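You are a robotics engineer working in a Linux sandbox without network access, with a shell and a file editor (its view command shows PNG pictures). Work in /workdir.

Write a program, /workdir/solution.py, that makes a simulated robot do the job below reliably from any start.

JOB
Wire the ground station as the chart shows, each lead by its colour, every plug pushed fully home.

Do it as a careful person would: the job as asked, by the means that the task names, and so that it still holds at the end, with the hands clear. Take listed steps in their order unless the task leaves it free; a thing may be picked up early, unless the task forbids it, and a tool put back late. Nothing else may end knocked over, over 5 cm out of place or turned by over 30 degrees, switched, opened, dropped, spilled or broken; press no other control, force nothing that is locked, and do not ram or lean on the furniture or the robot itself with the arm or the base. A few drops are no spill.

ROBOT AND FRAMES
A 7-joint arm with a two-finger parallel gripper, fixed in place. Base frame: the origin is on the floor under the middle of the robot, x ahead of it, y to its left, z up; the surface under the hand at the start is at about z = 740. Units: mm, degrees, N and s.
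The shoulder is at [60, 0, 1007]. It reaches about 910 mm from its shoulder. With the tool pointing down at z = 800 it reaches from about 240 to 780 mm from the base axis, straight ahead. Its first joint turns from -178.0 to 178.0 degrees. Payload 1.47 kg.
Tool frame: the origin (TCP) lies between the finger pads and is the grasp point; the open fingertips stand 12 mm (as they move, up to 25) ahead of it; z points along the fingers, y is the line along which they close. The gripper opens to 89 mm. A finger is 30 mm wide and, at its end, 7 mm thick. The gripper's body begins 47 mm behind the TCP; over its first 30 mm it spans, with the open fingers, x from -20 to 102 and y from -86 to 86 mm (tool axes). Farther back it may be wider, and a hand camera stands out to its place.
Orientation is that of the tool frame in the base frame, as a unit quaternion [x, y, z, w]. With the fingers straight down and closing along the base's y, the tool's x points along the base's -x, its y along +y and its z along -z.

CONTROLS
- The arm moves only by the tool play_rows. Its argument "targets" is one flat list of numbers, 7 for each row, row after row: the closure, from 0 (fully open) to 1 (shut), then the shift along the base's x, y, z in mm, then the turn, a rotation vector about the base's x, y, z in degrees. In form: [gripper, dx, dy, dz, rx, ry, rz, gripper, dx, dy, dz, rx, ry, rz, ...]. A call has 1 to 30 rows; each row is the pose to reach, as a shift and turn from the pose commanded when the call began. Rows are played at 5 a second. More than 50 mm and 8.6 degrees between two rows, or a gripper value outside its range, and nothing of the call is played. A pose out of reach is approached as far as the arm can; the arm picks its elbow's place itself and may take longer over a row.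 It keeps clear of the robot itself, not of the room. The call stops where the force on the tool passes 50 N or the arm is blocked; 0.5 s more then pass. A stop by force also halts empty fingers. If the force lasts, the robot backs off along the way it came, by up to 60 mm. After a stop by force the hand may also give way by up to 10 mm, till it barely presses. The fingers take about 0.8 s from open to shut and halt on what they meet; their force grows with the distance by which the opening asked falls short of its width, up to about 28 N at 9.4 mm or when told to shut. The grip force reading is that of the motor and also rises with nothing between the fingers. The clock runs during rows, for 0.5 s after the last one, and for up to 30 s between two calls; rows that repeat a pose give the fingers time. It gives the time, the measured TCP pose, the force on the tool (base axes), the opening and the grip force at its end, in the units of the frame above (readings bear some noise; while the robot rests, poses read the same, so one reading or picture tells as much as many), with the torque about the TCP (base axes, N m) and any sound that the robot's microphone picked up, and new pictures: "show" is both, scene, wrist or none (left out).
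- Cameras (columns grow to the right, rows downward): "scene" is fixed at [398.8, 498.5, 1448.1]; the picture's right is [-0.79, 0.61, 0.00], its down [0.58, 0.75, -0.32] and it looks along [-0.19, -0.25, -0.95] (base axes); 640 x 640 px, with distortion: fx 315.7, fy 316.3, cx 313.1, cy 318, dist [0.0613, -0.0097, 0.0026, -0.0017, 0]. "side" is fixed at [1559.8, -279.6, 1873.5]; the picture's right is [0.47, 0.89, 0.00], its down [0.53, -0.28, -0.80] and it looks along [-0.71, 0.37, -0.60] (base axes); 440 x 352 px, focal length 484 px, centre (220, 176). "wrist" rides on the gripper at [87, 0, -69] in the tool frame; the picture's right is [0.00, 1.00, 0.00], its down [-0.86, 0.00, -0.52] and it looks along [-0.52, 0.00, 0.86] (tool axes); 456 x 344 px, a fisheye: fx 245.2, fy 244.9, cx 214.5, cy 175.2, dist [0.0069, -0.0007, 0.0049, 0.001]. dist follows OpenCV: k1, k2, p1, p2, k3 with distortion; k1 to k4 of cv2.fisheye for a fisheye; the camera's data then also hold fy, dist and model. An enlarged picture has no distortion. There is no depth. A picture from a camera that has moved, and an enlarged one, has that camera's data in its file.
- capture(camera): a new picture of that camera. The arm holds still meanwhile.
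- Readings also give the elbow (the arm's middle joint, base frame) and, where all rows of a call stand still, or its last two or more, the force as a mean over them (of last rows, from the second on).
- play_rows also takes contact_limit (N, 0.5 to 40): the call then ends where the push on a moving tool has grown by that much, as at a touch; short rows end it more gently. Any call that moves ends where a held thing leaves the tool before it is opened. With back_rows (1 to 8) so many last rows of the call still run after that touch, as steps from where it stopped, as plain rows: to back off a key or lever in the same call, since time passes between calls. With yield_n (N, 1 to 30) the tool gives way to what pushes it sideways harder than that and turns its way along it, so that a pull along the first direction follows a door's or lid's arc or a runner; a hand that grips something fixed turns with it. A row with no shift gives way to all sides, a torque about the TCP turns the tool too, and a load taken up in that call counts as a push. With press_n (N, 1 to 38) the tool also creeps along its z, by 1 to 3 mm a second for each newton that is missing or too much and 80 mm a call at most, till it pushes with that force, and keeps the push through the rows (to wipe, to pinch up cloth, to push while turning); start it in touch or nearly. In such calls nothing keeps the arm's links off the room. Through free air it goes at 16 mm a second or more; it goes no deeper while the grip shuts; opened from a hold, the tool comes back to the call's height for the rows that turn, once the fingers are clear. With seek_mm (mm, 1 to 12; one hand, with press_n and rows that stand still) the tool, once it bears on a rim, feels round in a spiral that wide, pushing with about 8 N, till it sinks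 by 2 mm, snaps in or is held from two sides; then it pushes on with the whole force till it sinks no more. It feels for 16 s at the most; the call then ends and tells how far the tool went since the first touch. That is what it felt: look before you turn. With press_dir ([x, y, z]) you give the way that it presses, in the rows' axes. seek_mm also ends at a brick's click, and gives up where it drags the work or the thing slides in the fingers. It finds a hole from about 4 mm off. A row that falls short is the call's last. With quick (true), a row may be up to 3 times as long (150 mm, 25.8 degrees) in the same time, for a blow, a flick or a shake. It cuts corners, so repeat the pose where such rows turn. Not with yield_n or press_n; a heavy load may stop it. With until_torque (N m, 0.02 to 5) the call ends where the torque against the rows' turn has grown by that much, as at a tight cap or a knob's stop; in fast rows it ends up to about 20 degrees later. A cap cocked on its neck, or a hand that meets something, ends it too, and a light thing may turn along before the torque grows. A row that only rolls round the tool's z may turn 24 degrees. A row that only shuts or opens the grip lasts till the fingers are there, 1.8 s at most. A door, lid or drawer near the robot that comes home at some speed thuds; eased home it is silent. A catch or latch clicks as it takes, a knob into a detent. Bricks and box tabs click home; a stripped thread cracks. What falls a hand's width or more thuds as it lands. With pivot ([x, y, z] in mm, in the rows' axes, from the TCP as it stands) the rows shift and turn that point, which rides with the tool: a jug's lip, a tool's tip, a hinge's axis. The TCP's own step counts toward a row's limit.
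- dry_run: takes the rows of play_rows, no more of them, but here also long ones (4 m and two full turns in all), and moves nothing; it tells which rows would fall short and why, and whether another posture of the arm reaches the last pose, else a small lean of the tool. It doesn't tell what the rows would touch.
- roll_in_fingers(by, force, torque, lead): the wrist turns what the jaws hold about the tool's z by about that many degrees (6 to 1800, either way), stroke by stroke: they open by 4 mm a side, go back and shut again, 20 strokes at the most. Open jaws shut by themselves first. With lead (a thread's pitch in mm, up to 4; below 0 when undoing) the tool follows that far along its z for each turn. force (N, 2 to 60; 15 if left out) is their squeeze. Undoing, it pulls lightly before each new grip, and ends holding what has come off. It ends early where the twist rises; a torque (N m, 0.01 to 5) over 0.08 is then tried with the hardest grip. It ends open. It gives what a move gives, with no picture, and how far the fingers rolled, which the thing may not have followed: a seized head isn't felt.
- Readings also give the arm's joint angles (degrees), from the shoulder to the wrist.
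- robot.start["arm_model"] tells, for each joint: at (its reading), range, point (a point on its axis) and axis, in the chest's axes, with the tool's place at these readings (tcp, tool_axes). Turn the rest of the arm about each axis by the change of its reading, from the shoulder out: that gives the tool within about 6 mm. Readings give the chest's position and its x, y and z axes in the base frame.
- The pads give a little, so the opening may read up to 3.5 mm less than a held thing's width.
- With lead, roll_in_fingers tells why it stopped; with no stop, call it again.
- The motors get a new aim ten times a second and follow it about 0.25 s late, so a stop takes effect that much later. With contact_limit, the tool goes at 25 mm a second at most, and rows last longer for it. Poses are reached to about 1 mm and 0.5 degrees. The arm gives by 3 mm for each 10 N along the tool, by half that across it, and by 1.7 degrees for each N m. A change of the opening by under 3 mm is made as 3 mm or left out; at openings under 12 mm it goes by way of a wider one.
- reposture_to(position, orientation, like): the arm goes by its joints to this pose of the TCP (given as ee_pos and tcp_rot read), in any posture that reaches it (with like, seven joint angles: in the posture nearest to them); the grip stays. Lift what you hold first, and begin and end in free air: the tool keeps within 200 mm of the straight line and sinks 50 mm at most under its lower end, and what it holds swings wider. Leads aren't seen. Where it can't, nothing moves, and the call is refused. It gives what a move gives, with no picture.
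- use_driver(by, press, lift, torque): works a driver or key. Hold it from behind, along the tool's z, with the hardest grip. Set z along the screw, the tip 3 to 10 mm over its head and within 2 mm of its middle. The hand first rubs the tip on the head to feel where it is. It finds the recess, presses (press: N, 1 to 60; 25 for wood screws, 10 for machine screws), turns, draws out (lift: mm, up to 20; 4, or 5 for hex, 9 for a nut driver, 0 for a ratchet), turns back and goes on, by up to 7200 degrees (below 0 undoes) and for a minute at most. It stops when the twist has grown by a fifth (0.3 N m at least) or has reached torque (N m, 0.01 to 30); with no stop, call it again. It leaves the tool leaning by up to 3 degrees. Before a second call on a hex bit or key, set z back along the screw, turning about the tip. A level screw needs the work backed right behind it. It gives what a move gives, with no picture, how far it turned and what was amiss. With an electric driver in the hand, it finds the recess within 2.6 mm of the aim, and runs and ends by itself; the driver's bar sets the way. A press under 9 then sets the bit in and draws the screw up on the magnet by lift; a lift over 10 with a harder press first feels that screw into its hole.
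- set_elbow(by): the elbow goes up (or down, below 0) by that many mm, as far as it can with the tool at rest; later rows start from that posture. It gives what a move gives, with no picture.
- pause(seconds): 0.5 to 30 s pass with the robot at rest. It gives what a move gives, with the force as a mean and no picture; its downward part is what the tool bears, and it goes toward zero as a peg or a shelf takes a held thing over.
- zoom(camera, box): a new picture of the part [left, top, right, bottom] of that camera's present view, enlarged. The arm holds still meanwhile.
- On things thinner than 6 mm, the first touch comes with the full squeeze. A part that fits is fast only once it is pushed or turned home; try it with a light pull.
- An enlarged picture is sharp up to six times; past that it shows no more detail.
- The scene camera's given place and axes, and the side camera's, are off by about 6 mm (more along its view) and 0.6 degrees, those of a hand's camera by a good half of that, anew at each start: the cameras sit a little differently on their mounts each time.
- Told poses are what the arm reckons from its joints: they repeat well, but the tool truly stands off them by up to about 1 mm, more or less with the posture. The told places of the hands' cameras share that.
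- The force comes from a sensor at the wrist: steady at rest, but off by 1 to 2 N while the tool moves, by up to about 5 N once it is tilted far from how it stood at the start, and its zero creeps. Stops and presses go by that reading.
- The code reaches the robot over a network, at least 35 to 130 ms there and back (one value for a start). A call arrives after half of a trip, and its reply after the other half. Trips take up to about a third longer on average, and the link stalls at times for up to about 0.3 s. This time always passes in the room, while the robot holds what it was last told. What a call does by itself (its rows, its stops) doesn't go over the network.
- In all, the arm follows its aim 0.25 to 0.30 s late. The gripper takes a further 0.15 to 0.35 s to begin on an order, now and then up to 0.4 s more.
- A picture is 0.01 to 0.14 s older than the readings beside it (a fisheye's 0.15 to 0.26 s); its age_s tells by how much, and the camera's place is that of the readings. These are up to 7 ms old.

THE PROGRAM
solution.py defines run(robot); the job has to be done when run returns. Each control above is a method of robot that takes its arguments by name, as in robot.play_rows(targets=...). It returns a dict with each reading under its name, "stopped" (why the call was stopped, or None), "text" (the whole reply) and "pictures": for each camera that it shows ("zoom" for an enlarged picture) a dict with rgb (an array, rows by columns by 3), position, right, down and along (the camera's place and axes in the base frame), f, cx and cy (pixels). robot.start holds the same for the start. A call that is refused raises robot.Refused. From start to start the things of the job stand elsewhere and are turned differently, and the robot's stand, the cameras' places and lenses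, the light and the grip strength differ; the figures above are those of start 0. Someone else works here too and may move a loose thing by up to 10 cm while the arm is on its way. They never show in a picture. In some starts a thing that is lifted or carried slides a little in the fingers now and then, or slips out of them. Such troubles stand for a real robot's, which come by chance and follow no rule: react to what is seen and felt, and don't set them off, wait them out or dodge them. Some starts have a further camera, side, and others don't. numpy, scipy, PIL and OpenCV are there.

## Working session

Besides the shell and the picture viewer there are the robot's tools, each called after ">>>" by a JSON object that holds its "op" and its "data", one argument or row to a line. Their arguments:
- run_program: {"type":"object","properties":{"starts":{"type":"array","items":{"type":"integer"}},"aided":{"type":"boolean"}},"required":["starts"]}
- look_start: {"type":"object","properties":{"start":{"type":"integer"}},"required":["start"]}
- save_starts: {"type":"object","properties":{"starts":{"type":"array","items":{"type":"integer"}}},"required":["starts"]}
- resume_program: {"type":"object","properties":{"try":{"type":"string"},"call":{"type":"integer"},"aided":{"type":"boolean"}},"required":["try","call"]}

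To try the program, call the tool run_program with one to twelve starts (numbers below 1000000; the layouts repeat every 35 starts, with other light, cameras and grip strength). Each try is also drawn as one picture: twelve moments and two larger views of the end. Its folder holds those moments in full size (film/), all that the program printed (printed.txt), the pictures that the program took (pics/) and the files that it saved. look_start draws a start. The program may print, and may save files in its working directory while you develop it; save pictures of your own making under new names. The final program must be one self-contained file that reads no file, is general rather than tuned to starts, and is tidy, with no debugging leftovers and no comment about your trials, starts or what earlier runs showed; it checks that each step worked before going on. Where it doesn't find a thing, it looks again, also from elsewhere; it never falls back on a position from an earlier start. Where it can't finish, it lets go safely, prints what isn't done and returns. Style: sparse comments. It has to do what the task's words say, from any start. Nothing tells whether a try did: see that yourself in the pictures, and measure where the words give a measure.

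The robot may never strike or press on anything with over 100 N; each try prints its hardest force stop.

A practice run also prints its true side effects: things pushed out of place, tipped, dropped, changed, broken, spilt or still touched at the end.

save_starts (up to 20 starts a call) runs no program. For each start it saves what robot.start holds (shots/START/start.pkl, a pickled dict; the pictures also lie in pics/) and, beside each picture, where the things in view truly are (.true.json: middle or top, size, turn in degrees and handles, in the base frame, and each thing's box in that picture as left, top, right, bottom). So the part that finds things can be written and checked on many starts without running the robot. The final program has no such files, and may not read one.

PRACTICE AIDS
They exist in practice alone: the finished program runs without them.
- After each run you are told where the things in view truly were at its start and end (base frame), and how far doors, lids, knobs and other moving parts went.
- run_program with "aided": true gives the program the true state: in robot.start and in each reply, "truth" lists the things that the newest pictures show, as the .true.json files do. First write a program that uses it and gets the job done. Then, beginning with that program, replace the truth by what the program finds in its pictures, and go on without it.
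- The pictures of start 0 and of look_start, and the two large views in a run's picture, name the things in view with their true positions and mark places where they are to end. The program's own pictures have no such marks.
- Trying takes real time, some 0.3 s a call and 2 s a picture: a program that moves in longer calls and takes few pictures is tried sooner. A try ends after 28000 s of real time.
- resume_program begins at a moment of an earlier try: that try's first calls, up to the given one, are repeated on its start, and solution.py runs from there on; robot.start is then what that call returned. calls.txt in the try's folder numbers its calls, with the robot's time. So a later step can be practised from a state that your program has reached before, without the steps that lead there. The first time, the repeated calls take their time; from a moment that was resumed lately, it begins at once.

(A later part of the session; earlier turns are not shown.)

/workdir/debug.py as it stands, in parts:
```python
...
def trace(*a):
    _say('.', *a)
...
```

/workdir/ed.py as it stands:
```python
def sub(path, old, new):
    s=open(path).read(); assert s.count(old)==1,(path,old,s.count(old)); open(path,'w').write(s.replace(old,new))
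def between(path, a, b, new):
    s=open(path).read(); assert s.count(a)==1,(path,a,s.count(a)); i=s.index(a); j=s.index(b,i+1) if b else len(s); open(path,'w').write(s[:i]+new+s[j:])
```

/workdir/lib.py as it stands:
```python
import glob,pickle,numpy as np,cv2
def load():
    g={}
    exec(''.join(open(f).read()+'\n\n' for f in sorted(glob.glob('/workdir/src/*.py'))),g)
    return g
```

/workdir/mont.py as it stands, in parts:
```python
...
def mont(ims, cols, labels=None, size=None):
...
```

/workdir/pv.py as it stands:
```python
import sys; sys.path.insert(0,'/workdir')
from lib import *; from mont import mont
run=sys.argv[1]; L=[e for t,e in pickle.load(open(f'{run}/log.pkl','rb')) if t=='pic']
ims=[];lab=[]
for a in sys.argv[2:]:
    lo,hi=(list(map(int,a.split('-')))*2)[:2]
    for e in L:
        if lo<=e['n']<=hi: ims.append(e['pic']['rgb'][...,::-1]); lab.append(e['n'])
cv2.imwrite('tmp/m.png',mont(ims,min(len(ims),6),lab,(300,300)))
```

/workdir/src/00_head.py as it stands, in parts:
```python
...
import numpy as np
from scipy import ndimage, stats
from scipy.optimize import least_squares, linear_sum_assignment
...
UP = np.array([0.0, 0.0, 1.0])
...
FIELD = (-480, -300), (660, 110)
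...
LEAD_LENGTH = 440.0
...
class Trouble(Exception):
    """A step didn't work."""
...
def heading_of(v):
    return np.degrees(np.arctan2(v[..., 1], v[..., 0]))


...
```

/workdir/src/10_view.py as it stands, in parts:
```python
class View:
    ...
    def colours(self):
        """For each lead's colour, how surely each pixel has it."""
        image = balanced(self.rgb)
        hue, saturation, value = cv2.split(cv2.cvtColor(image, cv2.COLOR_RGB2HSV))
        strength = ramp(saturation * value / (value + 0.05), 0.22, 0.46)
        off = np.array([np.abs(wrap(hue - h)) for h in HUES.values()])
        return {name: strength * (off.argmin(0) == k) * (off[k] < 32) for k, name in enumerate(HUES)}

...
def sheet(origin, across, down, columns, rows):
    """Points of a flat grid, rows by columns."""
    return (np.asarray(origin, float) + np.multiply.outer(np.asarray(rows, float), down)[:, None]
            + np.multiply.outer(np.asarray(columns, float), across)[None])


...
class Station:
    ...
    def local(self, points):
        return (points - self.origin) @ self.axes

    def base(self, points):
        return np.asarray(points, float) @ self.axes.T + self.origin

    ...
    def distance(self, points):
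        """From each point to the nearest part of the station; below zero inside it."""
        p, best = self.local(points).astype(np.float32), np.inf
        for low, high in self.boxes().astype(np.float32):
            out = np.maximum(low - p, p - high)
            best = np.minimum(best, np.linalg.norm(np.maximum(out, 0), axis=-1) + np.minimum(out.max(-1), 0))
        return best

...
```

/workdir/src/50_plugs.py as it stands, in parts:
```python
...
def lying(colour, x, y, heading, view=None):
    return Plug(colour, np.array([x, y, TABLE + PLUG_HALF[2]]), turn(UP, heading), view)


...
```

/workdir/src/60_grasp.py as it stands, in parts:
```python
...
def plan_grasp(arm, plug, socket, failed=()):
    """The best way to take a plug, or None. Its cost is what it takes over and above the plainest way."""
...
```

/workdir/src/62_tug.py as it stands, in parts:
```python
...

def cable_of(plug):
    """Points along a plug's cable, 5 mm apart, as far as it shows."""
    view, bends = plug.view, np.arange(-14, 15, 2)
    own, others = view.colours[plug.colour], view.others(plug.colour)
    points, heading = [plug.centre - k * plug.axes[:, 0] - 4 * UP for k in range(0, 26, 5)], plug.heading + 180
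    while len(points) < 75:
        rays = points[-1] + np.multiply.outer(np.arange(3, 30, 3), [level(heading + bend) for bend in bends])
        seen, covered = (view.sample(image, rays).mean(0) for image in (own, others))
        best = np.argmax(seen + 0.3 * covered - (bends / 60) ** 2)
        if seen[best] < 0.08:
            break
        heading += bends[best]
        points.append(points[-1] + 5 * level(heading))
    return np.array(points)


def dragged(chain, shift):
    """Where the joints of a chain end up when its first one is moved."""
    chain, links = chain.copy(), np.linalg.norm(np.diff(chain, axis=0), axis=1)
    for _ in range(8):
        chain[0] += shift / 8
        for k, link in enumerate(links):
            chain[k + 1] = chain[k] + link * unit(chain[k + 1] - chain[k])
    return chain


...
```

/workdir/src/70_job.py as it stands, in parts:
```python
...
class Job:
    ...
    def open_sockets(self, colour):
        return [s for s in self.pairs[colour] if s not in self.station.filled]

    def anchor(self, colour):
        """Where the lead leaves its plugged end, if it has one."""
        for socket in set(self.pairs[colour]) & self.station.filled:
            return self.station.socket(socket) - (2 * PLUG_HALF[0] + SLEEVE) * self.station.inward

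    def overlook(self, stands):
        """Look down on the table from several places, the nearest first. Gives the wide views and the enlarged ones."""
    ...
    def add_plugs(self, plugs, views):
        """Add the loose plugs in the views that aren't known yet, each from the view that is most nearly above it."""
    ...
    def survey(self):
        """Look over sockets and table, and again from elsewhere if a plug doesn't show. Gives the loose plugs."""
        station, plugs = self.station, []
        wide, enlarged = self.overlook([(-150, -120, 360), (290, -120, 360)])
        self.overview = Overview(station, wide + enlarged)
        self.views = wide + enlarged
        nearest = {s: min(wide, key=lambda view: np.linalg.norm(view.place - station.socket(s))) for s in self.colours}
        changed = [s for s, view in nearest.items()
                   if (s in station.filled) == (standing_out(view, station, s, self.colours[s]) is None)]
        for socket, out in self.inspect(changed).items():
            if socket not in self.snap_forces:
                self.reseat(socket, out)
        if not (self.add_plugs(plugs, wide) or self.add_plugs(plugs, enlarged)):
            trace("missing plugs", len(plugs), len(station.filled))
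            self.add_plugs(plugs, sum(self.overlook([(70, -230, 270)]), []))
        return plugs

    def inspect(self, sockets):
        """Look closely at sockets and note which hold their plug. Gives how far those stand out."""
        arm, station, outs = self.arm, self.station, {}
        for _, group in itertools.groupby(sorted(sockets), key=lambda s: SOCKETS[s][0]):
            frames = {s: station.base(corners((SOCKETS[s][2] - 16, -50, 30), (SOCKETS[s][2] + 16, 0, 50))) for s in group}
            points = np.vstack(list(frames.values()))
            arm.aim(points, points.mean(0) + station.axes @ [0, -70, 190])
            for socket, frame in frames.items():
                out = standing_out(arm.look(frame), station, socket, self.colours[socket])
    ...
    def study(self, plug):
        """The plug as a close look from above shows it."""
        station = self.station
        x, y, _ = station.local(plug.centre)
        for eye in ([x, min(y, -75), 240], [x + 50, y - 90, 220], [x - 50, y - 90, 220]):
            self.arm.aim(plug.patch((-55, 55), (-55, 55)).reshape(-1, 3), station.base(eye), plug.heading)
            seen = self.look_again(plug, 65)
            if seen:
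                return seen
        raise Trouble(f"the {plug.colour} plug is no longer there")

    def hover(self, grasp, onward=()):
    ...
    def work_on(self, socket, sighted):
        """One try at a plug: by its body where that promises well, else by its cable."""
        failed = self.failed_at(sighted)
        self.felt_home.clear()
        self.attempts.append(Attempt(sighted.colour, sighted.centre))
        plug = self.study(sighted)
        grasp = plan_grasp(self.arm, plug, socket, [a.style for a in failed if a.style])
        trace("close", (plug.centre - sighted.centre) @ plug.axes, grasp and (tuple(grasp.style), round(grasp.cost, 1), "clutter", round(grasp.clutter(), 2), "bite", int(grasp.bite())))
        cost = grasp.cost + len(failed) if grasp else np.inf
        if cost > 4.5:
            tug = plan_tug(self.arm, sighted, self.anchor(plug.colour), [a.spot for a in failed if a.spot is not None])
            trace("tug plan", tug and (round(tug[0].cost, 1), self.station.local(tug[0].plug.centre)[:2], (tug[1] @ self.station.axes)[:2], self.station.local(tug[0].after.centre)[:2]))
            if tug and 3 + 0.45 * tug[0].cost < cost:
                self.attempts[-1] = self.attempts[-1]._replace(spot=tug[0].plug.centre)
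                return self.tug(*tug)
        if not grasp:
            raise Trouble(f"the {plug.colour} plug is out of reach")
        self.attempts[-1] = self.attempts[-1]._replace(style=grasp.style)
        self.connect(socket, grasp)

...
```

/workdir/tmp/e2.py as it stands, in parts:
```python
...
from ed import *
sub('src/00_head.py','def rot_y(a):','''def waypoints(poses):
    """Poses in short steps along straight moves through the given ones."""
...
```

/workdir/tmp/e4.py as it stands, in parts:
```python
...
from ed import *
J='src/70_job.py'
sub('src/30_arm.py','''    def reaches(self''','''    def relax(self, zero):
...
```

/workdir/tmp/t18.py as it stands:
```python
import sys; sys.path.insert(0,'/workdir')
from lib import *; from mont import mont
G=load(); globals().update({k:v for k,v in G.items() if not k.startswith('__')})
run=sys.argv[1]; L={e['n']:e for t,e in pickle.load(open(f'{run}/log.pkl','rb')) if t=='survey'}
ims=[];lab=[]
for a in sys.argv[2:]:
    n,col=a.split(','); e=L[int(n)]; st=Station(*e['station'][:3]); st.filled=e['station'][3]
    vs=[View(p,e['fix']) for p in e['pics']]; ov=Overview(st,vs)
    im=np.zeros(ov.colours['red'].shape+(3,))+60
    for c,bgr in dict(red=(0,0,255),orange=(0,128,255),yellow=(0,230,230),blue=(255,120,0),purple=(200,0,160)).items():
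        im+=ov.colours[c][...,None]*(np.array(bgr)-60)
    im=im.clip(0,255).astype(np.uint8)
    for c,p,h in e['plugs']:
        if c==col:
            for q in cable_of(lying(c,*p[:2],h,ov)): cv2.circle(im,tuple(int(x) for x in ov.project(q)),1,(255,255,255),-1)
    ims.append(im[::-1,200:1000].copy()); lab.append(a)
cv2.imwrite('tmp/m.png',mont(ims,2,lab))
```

```bash
cd /workdir && python3 rs.py runs/015_start5 runs/015_start22; python3 ortho.py runs/015_start5
```

```text
== runs/015_start5 45
#28 orange 4 (10,0,12,0,4) c3.3/0.19 t6.34 !something is in way of finge
#45 orange 8 (47,8,12,0,0) c1.1/0.0 t-1.03 o13.2 x NOT AT ST laid[,315,-185,6]
#130 purple 7 (10,-20,0,22,0) c11.4/0.89 notug t12.62 !something is in way of finge
#147 purple 7 (0,26,180,22,0) c11.9/0.73 tug(11,([143,-96]),([208,-71]),([157,-101])) !cable can't be taken there
#160 purple 7 (0,26,180,22,0) c12.1/0.72 tug(15,([141,-96]),([208,-69]),([156,-101])) !cable can't be taken there
#173 purple 7 (0,26,180,22,0) c12.1/0.72 tug(19,([142,-97]),([208,-69]),([156,-101])) !cable can't be taken there
#186 orange 8 (47,0,0,0,0) c0.2/0.0 t-0.72 o13.2 x NOT AT ST laid[,316,-185,6]
#230 orange 8 (47,-8,12,0,0) c0.9/0.0 t-0.72 o13.2 x NOT AT ST laid[,316,-185,6]
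#311 purple 7 (0,26,180,22,0) c11.9/0.71 notug t12.73 !something is in way of finge
#330 orange 8 (47,8,12,0,0) c0.9/0.0 t-0.87 o13.2 x NOT AT ST laid[,301,-185,6]
#412 purple 7 (47,-8,-12,0,0) c12.1/3.75 notug t12.41 !something is in way of finge
#547 orange 8 (47,0,0,0,0) c0.2/0.0 t-0.62 o13.2 x NOT AT ST laid[,332,-135,6]
#591 orange 8 (47,0,0,0,0) c0.2/0.0 t-0.72 o12.7 x NOT AT ST laid[,332,-135,6]
#634 orange 8 (47,-8,12,0,0) c1.0/0.0 t-0.89 o13.2 x NOT AT ST laid[,331,-135,6]
#677 orange 8 (47,8,-12,0,0) c1.0/0.0 t-0.85 o12.7 x NOT AT ST laid[,331,-135,6]
#720 orange 8 (47,-8,-12,0,0) c1.0/0.0 t-0.68 o12.7 x NOT AT ST laid[,331,-135,6]
#802 orange 8 (47,8,12,0,0) c1.0/0.0 tug(0,([316,-177]),([-24,-31]),([313,-169])) t-0.69 o2.8 TUG
#827 orange 8 (47,-8,-12,0,0) c1.0/0.0 tug(1,([296,-213.]),([-39,3]),([298.,-192.])) t-0.49 o2.8 TUG
#852 orange 8 (47,-8,-12,0,0) c0.9/0.0 t-0.78 o13.2 x NOT AT ST laid[,331,-135,6]
#935 orange 8 (47,8,12,0,0) c1.0/0.0 tug(1,([304,-201]),([-38,-10]),([319,-163])) t-0.49 o3.2 TUG
#960 orange 8 (47,0,0,0,0) c0.2/0.0 t-0.62 o13.2 x NOT AT ST laid[,331,-135,6]
#1003 orange 8 (47,8,12,0,0) c1.0/0.0 tug(1,([281,-218]),([-40.,-1]),([320,-159])) t-0.39 o3.2 TUG
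#1028 orange 8 (47,8,12,0,0) c0.9/0.0 t-0.97 o13.2 x NOT AT ST laid[,332,-135,6]
#1071 purple 7 !purple plug is no longer the
#1086 orange 8 (47,8,12,0,0) c1.0/0.0 tug(1,([255,-229]),([-39,8]),([324,-159])) t-0.49 o3.2 TUG
#1111 purple 7 !purple plug is no longer the
#1126 purple 7 !purple plug is no longer the
#1141 purple 7 !purple plug is no longer the
#1156 orange 8 (47,0,24,0,0) c1.6/0.0 tug(1,([227,-222]),([-39,4]),([300,-173])) t-0.39 o3.2 TUG
#1181 orange 8 (47,8,12,0,0) c0.9/0.0 t-0.86 o13.2 x NOT AT ST laid[,331,-135,6]
#1224 orange 8 (47,8,12,0,0) c1.0/0.0 tug(1,([195,-228]),([-39,8]),([321,-160.])) t-0.49 o3.2 TUG
#1249 purple 7 !purple plug is no longer the
#1264 purple 7 !purple plug is no longer the
#1279 orange 8 (47,0,24,0,0) c1.6/0.0 tug(1,([169,-233]),([-37,14]),([300,-168])) t-0.49 o3.2 TUG
#1304 orange 8 (47,-8,-12,0,0) c0.9/0.0 t-0.84 o13.2 x NOT AT ST laid[,331,-135,6]
#1347 orange 8 (47,8,12,0,0) c1.0/0.0 tug(2,([148,-211]),([-35,18]),([322,-159])) t-0.19 o3.2 TUG
#1372 orange 8 (47,8,12,0,0) c1.0/0.0 tug(0,([284,-180]),([-34,-20]),([301.,-161])) t-0.49 o3.2 TUG real 2826 s, cpu 164 s, sim 2268 s
== runs/015_start22 33
#29 purple 9 (47,8,12,0,0) c1.0/0.0 t0.35 o13.1 x NOT AT ST laid[305,-85,6]
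#148 purple 9 (47,0,0,0,0) c0.2/0.0 t0.98 o13.1 x NOT AT ST laid[305,-85,6]
#191 purple 9 (47,-8,12,0,0) c1.0/0.0 t0.81 o13.1 x NOT AT ST laid[306,-85,6]
#233 purple 9 (47,8,-12,0,0) c1.0/0.0 t0.79 o12.8 x NOT AT ST laid[306,-85,6]
#353 orange 8 (47,0,0,0,0) c0.3/0.03 t0.88 o12.8 no way to laid[,347,-195,6]
#500 orange 4 (0,14,180,22,0) c6.7/0.07 tug(6,([4,-96]),([78,-15]),([2,-84])) t0.81 o3.2 TUG
#525 orange 4 (10,0,0,0,0) c1.7/0.41 t0.78 o13.1 laid[,61,-95,6] CAUGHT [  59.5 -102.1  155.7] [-1.
#556 orange 4 (0,0,0,-17,0) c9.5/1.25 tug(2,([71,-205]),([119,-11]),([99,-195])) t0.61 o3.2 TUG
#621 purple 9 (47,0,0,0,0) c0.3/0.0 t0.88 o13.1 x NOT AT ST laid[,322,-115,6]
#665 purple 9 (47,0,0,0,0) c0.2/0.0 t1.08 o12.8 x NOT AT ST laid[,320,-115,6]
#708 purple 9 (47,-8,12,0,0) c1.0/0.0 t0.75 o13.1 x NOT AT ST laid[,321,-115,6]
#750 purple 9 (47,8,12,0,0) c1.0/0.0 t0.77 o13.1 x NOT AT ST laid[,321,-105,6]
#792 purple 9 (47,0,0,0,0) c0.2/0.0 t0.98 o13.1 x NOT AT ST laid[,321,-115,6]
#835 purple 9 (47,8,-12,0,0) c1.0/0.0 t0.43 o13.1 x NOT AT ST laid[,321,-105,6]
#877 purple 9 (47,-8,-12,0,0) c1.0/0.0 tug(0,([333,-145]),([-12,-38.]),([329.,-139])) t1.01 o2.9 TUG
#902 purple 9 (47,0,0,0,0) c0.2/0.0 t1.08 o13.1 x NOT AT ST laid[,321,-115,6]
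#945 purple 7 (28,0,0,0,0) c0.8/0.0 t0.79 o12.8 laid[-15,-95,6]
#973 purple 9 (47,8,12,0,0) c1.0/0.0 t0.71 o12.8 IN CAUGHT [344.9 -29.2 104. ] [0.2 0. CAUGHT [344.9 -29.2 103.2] [ 0.2 -
#1021 purple 7 (10,0,0,0,0) c0.0/0.0 t1.08 o17.9 !fingers didn't shut on what 
#1042 purple 7 (28,0,0,0,0) c0.7/0.0 t0.79 o17.9 !fingers didn't shut on what 
#1063 purple 7 (19,-8,0,0,0) c0.7/0.0 t0.76 o16.6 !fingers didn't shut on what 
#1083 purple 7 (19,8,0,0,0) c0.7/0.0 t0.73 o18.2 !fingers didn't shut on what 
#1103 purple 7 (10,0,0,0,4) c1.3/0.0 tug(4,([145,-141.]),([219,6]),([164,-134])) t1.01 o2.6 TUG! CAUGHT [ 317.7 -132.2   87.3] [ 0. CAUGHT [ 317.5 -132.9   80.8] [ 0.
#1134 purple 7 (10,0,0,0,0) c10.0/5.42 tug(1,([143,-159.]),([51,-61.]),([161,-176])) t0.91 o2.6 TUG
#1159 purple 7 (10,0,0,0,0) c0.0/0.0 t0.88 o13.1 IN reseat 3 -0.93 [ -4.3 -28.7  12.2] reseat 8 1.09 [ -7.7 -20.1   6.7]  reseat 8 2.59 [ -7.6 -20.7   6.4]  real 3066 s, cpu 114 s, sim 2080 s
39
```

View /workdir/tmp/m.png

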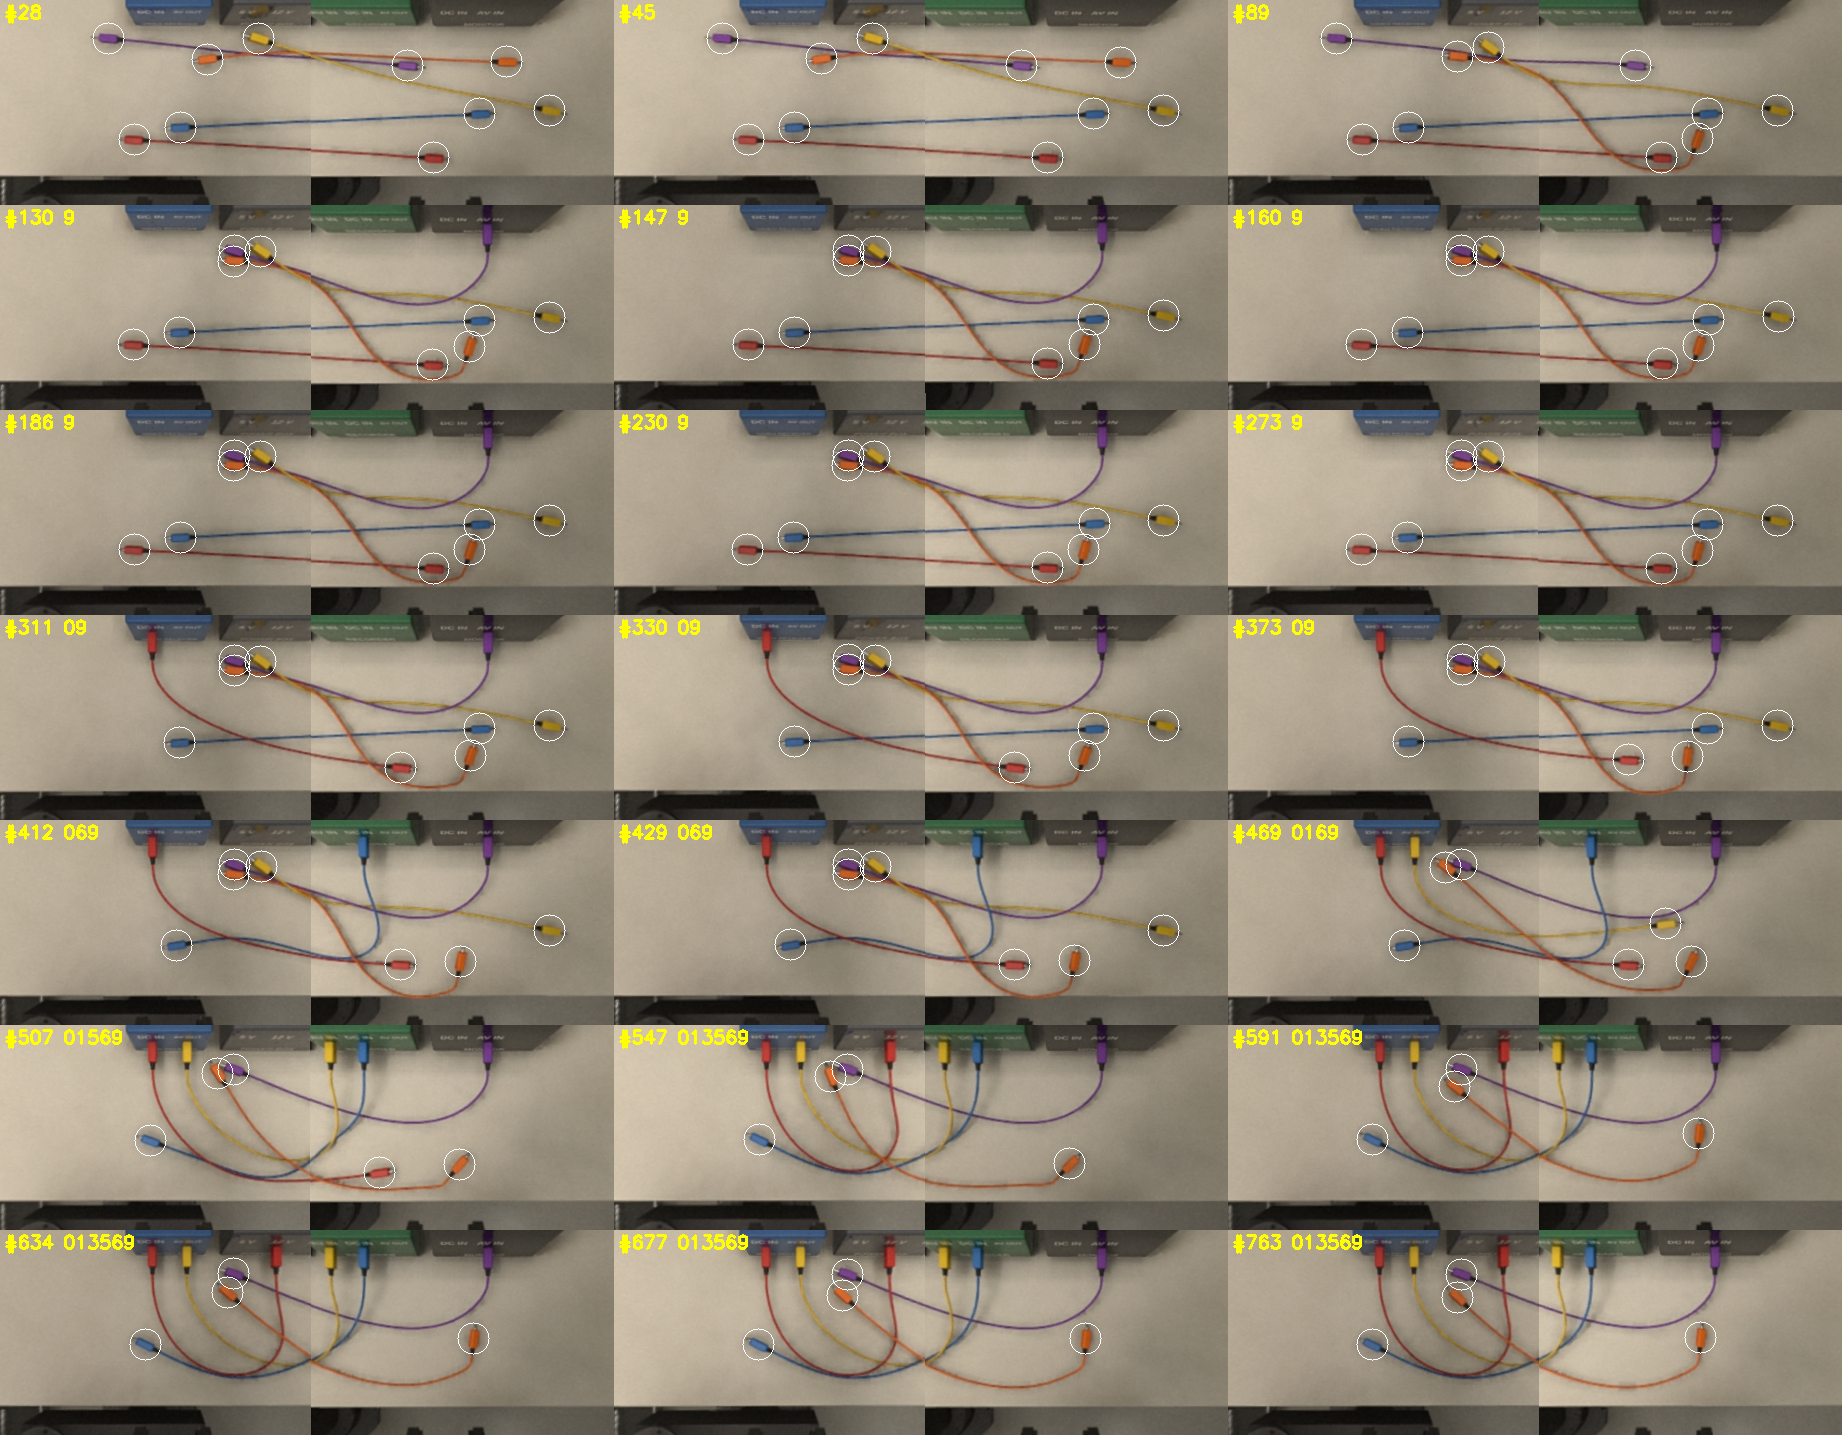

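```bash
cd /workdir && cat > tmp/e5.py <<'E'
import sys; sys.path.insert(0,'/workdir')
from ed import *
sub('src/00_head.py','from scipy import ndimage, stats','from scipy import ndimage, sparse, stats')
between('src/62_tug.py','def cable_of(plug):','def dragged(','''def trace_cable(overview, colour, start):
    """Points 5 mm apart along a lead, from a place on it to its far end, by the cheapest way through its colour."""
    station = overview.station
    places = sheet([0, 0, 3], [1, 0, 0], [0, 1, 0], *map(np.arange, *FIELD))[::2, ::2]
    own, coloured = (cv2.blur(image, (3, 3))[::2, ::2] for image in (overview.colours[colour], overview.coloured))
    index, toll = np.arange(own.size).reshape(own.shape), 1 / (0.08 + np.minimum(3 * own, 1) + 0.25 * coloured).ravel()
    a = np.concatenate([part.ravel() for part in (index[:, :-1], index[:-1], index[:-1, :-1], index[:-1, 1:])])
    b = np.concatenate([part.ravel() for part in (index[:, 1:], index[1:], index[1:, 1:], index[1:, :-1])])
    places = places.reshape(-1, 3)
    tolls = sparse.csr_matrix((np.linalg.norm(places[a] - places[b], axis=1) * (toll[a] + toll[b]) / 2, (a, b)), (own.size,) * 2)
    first = np.linalg.norm(places - station.local(start), axis=1).argmin()
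    costs, before = sparse.csgraph.dijkstra(tolls, directed=False, indices=first, return_predecessors=True, limit=2.5 * LEAD_LENGTH)
    on_lead = (own.ravel() > 0.4) & np.isfinite(costs) & (places[:, 1] > -255) & (station.distance(station.base(places)) > 10)
    way = [np.argmax(np.where(on_lead, costs, -1)) if on_lead.any() else first]
    while way[-1] != first:
        way.append(before[way[-1]])
    way = ndimage.gaussian_filter1d(places[way[::-1]], 3, axis=0, mode="nearest")
    run = np.r_[0, np.linalg.norm(np.diff(way, axis=0), axis=1).cumsum()]
    return station.base(np.transpose([np.interp(np.arange(0, run[-1] + 1, 5), run, x) for x in way.T]))


def cable_of(plug):
    """Points 5 mm apart from a plug's middle along its cable."""
    neck = plug.centre - np.outer(np.arange(0, 26, 5), plug.axes[:, 0]) - 4 * UP
    return np.vstack([neck[:-1], trace_cable(plug.view, plug.colour, neck[-1])[:70]])


''')
E
python3 tmp/e5.py && sed -i 's/for q in cable_of(lying(c,\*p\[:2\],h,ov))/for q in trace_cable(ov,c,p-25*level(h))/' tmp/t18.py && time python3 tmp/t18.py runs/015_start5 28,purple 130,purple 130,orange 412,blue 469,yellow 547,purple 763,orange 1071,purple
```

```text
real	0m3.775s
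user	0m4.761s
sys	0m0.406s
```

View /workdir/tmp/m.png

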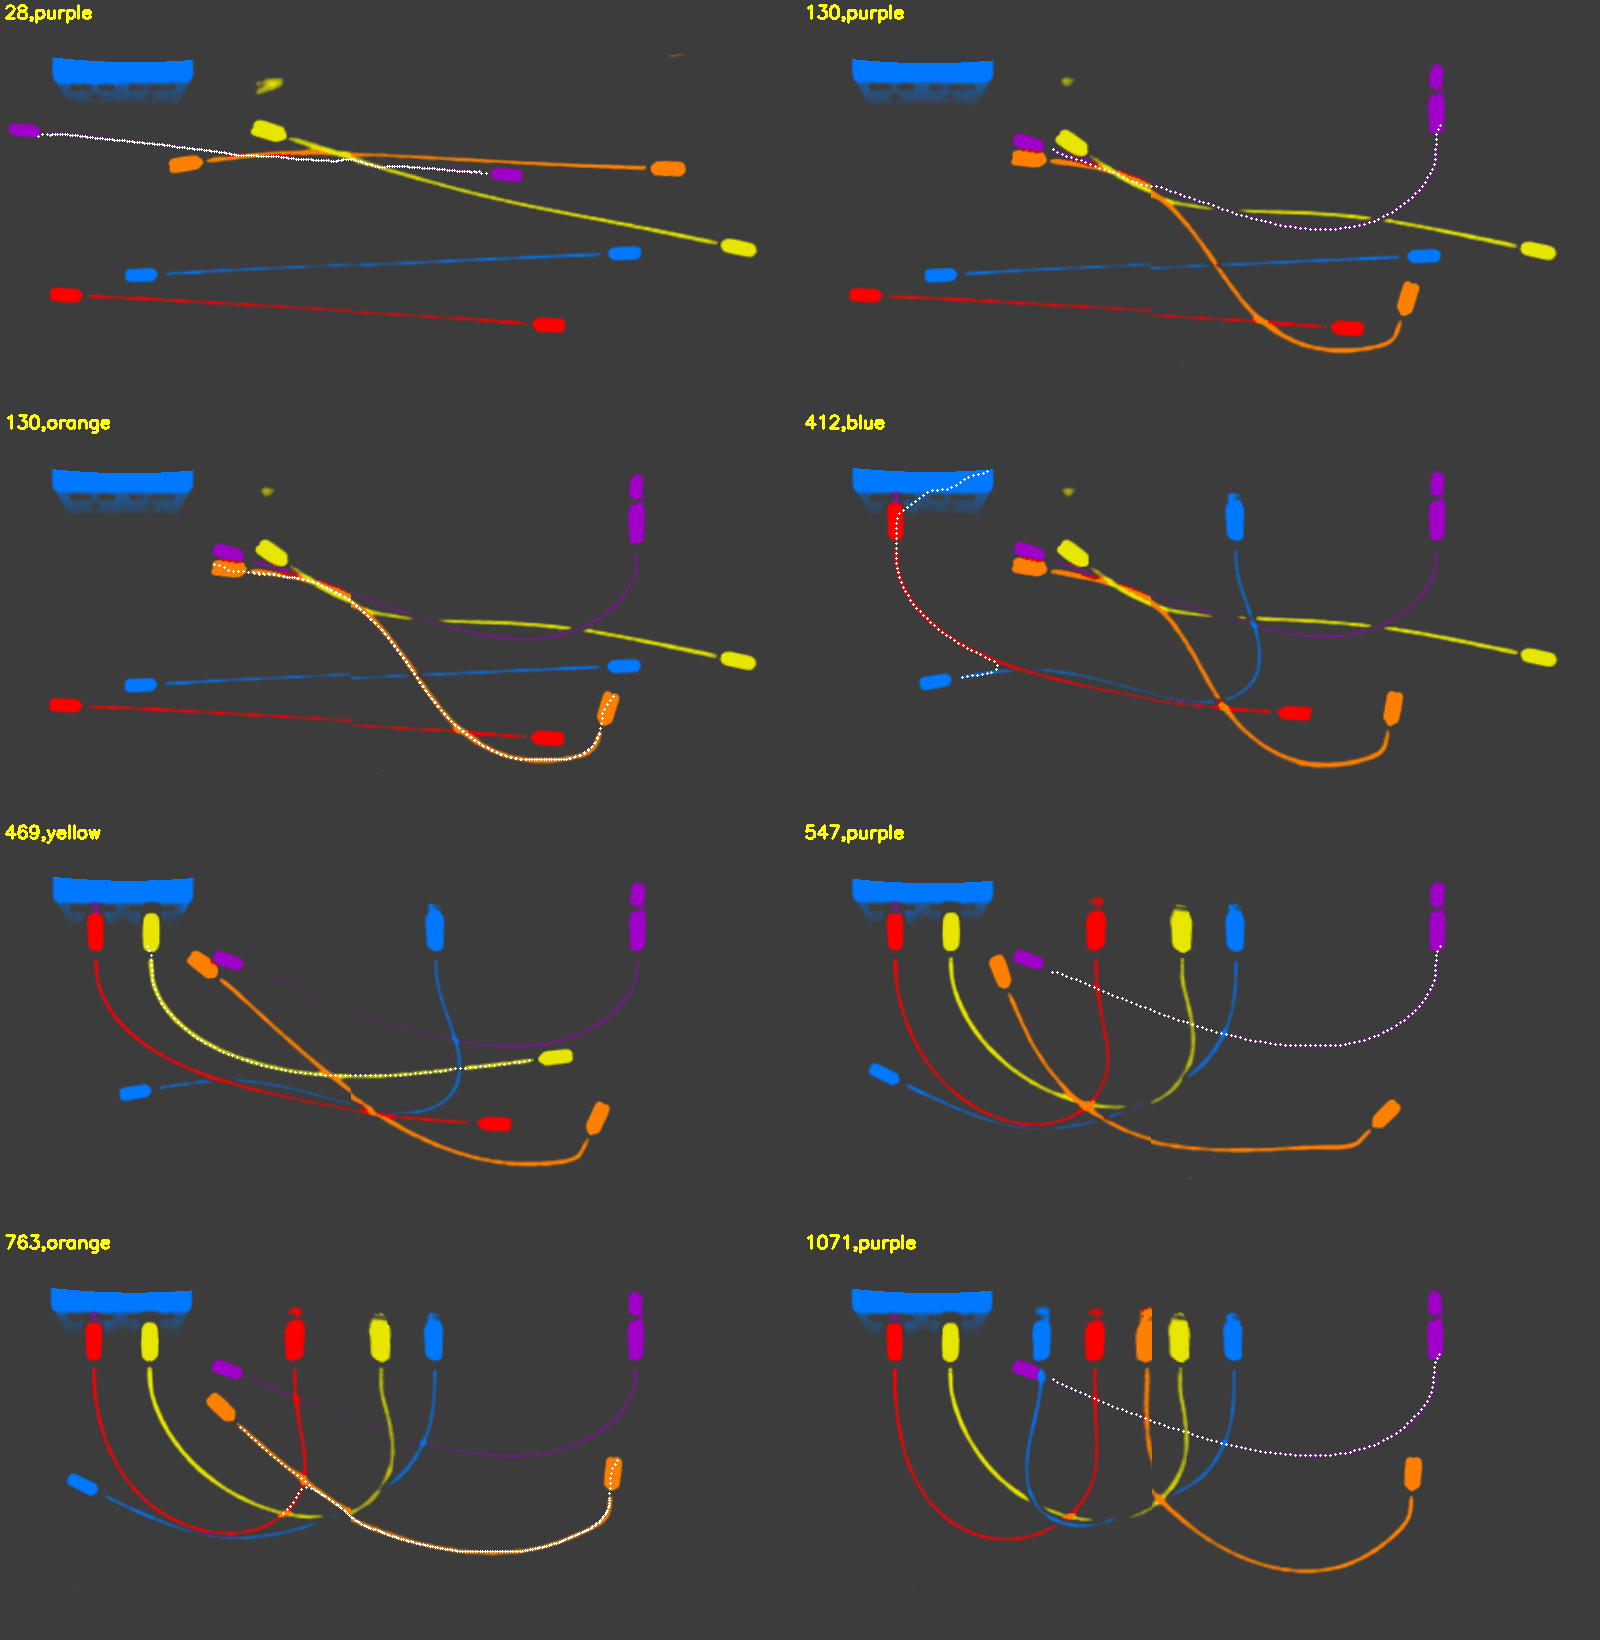

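```bash
cd /workdir && grep -n "tug spot" runs/015_start5/trace.txt | head -5; grep -h "tug spot" runs/01[2-5]*/trace.txt | grep -c None;  grep -h "tug spot" runs/01[2-5]*/trace.txt | wc -l; python3 pv.py runs/015_start5 147-159 1071-1085
```

```text
205:. tug spot (array([144.1, -95. ,   6.5]), 1.32)
225:. tug spot (array([142.1, -94.9,   6.5]), 1.4)
245:. tug spot (array([142.9, -95.2,   6.5]), 1.45)
1101:. tug spot (array([ 315.9, -176.9,    6.5]), 0.0)
1134:. tug spot (array([ 297.4, -213.7,    6.5]), 0.0)
0
34
```

View /workdir/tmp/m.png

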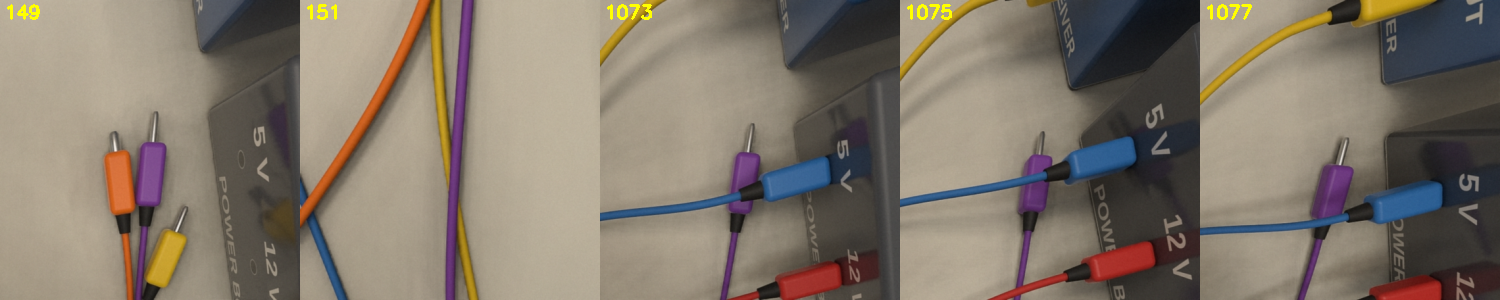

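```bash
cd /workdir && cat > tmp/e6.py <<'E'
import sys; sys.path.insert(0,'/workdir')
from ed import *
between('src/62_tug.py','def trace_cable(','def cable_of(','''def trace_cable(overview, colour, start):
    """Points 5 mm apart along a lead, from a place on it to its far end, by the cheapest way through its colour."""
    station = overview.station
    own, coloured = (cv2.blur(image, (3, 3))[::2, ::2] for image in (overview.colours[colour], overview.coloured))
    places = sheet([0, 0, 3], [1, 0, 0], [0, 1, 0], *map(np.arange, *FIELD))[::2, ::2].reshape(-1, 3)
    index, toll = np.arange(own.size).reshape(own.shape), 1 / (0.08 + np.minimum(3 * own, 1) + 0.25 * coloured).ravel()
    first = np.linalg.norm(places - station.local(start), axis=1).argmin()

    def spread_from_first(a, b, toll):
        tolls = np.linalg.norm(places[a] - places[b], axis=1) * (toll[a] + toll[b]) / 2
        return sparse.csgraph.dijkstra(sparse.csr_matrix((tolls, (a, b)), (own.size, own.size)), directed=False,
                                       indices=first, return_predecessors=True, limit=3 * LEAD_LENGTH)

    _, before = spread_from_first(np.r_[index[:, :-1].flat, index[:-1].flat, index[:-1, :-1].flat, index[:-1, 1:].flat],
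                                  np.r_[index[:, 1:].flat, index[1:].flat, index[1:, 1:].flat, index[1:, :-1].flat], toll)
    lengths, _ = spread_from_first(np.flatnonzero(before >= 0), before[before >= 0], np.ones(own.size))
    on_lead = (own.ravel() > 0.4) & (lengths < LEAD_LENGTH + 70) & (places[:, 1] > -255) & (places[:, 1] < -8)
    way = [np.argmax(np.where(on_lead, lengths, -1)) if on_lead.any() else first]
    while way[-1] != first:
        way.append(before[way[-1]])
    way = ndimage.gaussian_filter1d(places[way[::-1]], 3, axis=0, mode="nearest")
    run = np.r_[0, np.linalg.norm(np.diff(way, axis=0), axis=1).cumsum()]
    return station.base(np.transpose([np.interp(np.arange(0, run[-1] + 1, 5), run, x) for x in way.T]))


''')
sub('src/70_job.py','''            self.add_plugs(plugs, sum(self.overlook([(70, -230, 270)]), []))
        return plugs
''','''            self.add_plugs(plugs, sum(self.overlook([(70, -230, 270)]), []))
        return plugs + [p for colour in self.pairs if all(p.colour != colour for p in plugs) for p in self.hidden_plug(colour)]

    def hidden_plug(self, colour):
        """The loose plug of a half plugged lead doesn't show: it is taken to lie where its cable ends."""
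        if len(self.open_sockets(colour)) == 1:
            cable = trace_cable(self.overview, colour, self.anchor(colour))
            if len(cable) > 20:
                trace("hidden plug", colour, self.station.local(cable[-3]))
                yield lying(colour, *cable[-3, :2], heading_of(cable[-3] - cable[-8]), self.overview)
''')
sub('src/70_job.py','''        """The plug as a close look from above shows it."""''','''        """The plug as a close look from above shows it, or None."""''')
sub('src/70_job.py','''                return seen
        raise Trouble(f"the {plug.colour} plug is no longer there")
''','''                return seen
''')
sub('src/70_job.py','''        grasp = plan_grasp(self.arm, plug, socket, [a.style for a in failed if a.style])
        trace("close", (plug.centre - sighted.centre) @ plug.axes, grasp''','''        if not plug and not failed:
            raise Trouble(f"the {sighted.colour} plug is no longer there")
        grasp = plug and plan_grasp(self.arm, plug, socket, [a.style for a in failed if a.style])
        trace("close", plug and (plug.centre - sighted.centre) @ plug.axes, grasp''')
sub('src/70_job.py','self.anchor(plug.colour), [a.spot','self.anchor(sighted.colour), [a.spot')
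sub('src/70_job.py','''raise Trouble(f"the {plug.colour} plug is out of reach")''','''raise Trouble(f"the {sighted.colour} plug is out of reach")''')
E
python3 tmp/e6.py && time python3 tmp/t18.py runs/015_start5 130,purple 412,blue 763,orange 1071,purple && cp tmp/m.png tmp/m1.png && python3 pv.py runs/015_start22 1021-1083 && python3 -c "
import cv2,numpy as np
a=cv2.imread('tmp/m1.png');b=cv2.imread('tmp/m.png');w=max(a.shape[1],b.shape[1])
f=lambda x:cv2.copyMakeBorder(x,0,0,0,w-x.shape[1],0)
cv2.imwrite('tmp/m.png',np.vstack([f(a),f(b)]))"; grep -n -A22 "survey #1021" runs/015_start22/trace.txt | cut -c1-150
```

```text
1360:. survey #1021 [0, 1, 2, 3, 4, 5, 6, 8, 9] 1
1361-. option purple 7 [-17. -70.] 9 26.4 ((10, 0, 0, 0, 0), 0.0)
1362-. === next purple 7
1363-   #1022 1663s rp [ -17.7 -148.1  156.7] [ 68 -11   1 144   6  38 -25] dq 4  
1364-   #1023 pic
1365-. close [-0.1 -0.6  0. ] ((10, 0, 0, 0, 0), 0.0, 'clutter', 0.0, 'bite', 181)
1366-   #1024 1665s rp [-13.8 -77.8  94. ] [ 70   9   2 132  10  31 -41] dq 1  
1367-   #1026 pic
1368-. refine [-1.7  0.8  0. ] 1.0
1369-   #1027 1666s rows [-14.4 -80.3  76.1] [0.9, 0.3, 1.2] 18.9 [ 69  11   3 134  11  27 -43]  
1370-   #1028 1668s rows [-14.3 -80.4  46.2] [0.7, 0.6, 1.9] 18.9 [ 72  16   0 134  14  22 -46]  
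1371-   #1029 1671s rows [-14.  -79.8  28.3] [1.3, 0.1, 2.0] 18.9 [ 72  18   1 134  15  20 -46] stopped in row 11: touch 
1372-. touch 1.08
1373-   #1030 1672s rows [-14.1 -80.3  29.3] [1.2, 0.0, 1.5] 18.9 [ 72  18   1 134  15  20 -46]  
1374-   #1031 1674s rows [-14.  -80.3  29.4] [1.19, -0.14, 1.27] 17.9 [ 72  18   1 134  15  21 -47]  
1375-. opening 17.9
1376-. TROUBLE the fingers didn't shut on what they were to take
1377-   #1032 1676s rows [-14.  -80.4  29.5] [1.08, -0.13, 1.28] 21.8 [ 72  18   1 134  15  21 -47]  
1378-   #1033 1678s rows [-14.3 -80.4  53.2] [1.2, 0.3, 1.0] 21.8 [ 72  15   0 134  13  24 -45]  
1379-   #1034 1686s rows [-14.6 -80.  250.1] [1.1, 0.1, 0.9] 21.8 [ 70  -5   1 121   7  56 -39]  
1380-   #1035 1688s rp [-150.7 -185.6  270.6] [ 89 -36   1 146   1  55  -1] dq 2  
1381-   #1036 pic
1382-   #1037 pic
real	0m1.869s
user	0m1.885s
sys	0m0.216s
```

View /workdir/tmp/m.png

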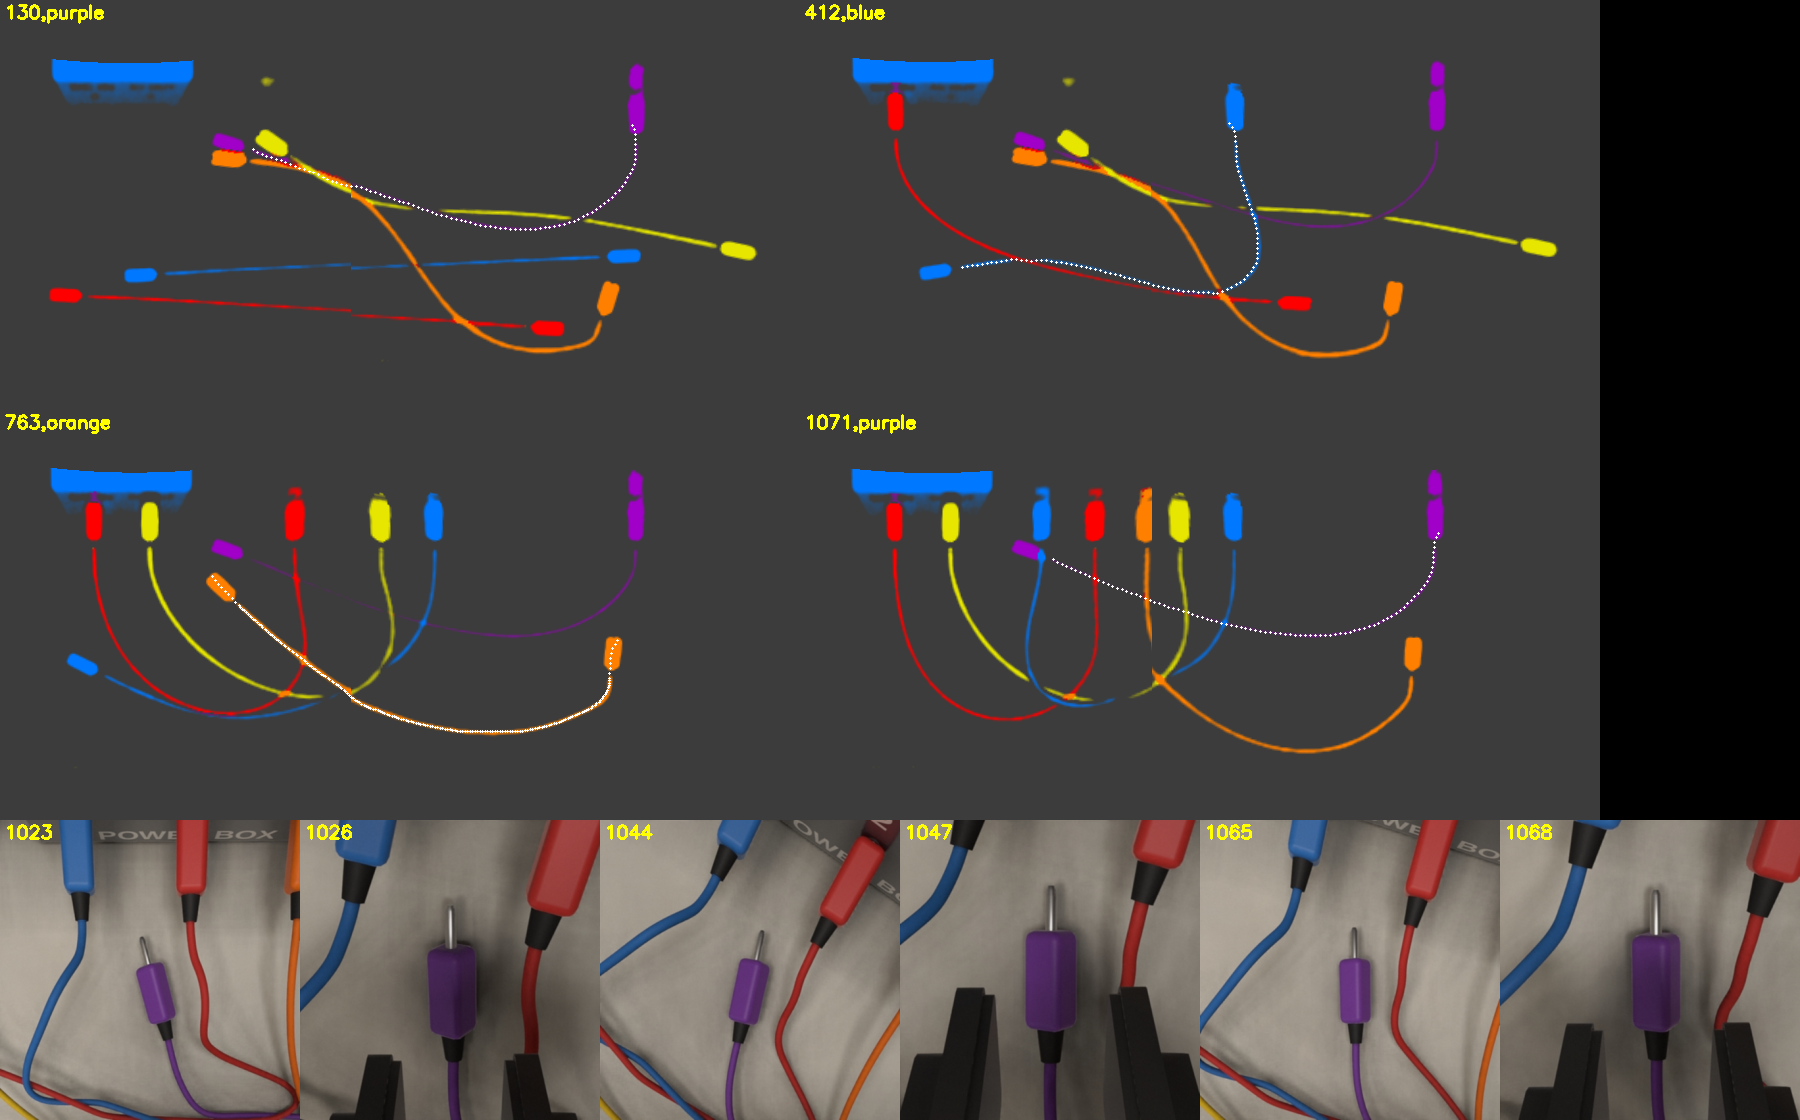

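```bash
cd /workdir && cat > tmp/t19.py <<'E'
import sys; sys.path.insert(0,'/workdir')
from lib import *; from mont import mont
L=[e for t,e in pickle.load(open(f'{sys.argv[1]}/log.pkl','rb')) if t=='pic']
ims=[];lab=[]
for e in L:
    if str(e['n']) in sys.argv[2:]:
        im=e['pic']['rgb'][...,::-1]; h,w=im.shape[:2]
        ims.append((255*(im[h//4:3*h//4+h//8,w//4:3*w//4]/255.)**0.6).astype(np.uint8)); lab.append(e['n'])
cv2.imwrite('tmp/m.png',mont(ims,4,lab,(400,500)))
E
python3 tmp/t19.py runs/015_start22 1023 1026 1044 1047 1065 1068 1085 1088; sed -n 1,3p runs/015_start22/printed.txt
```

```text
All leads are plugged in as the chart shows.
```

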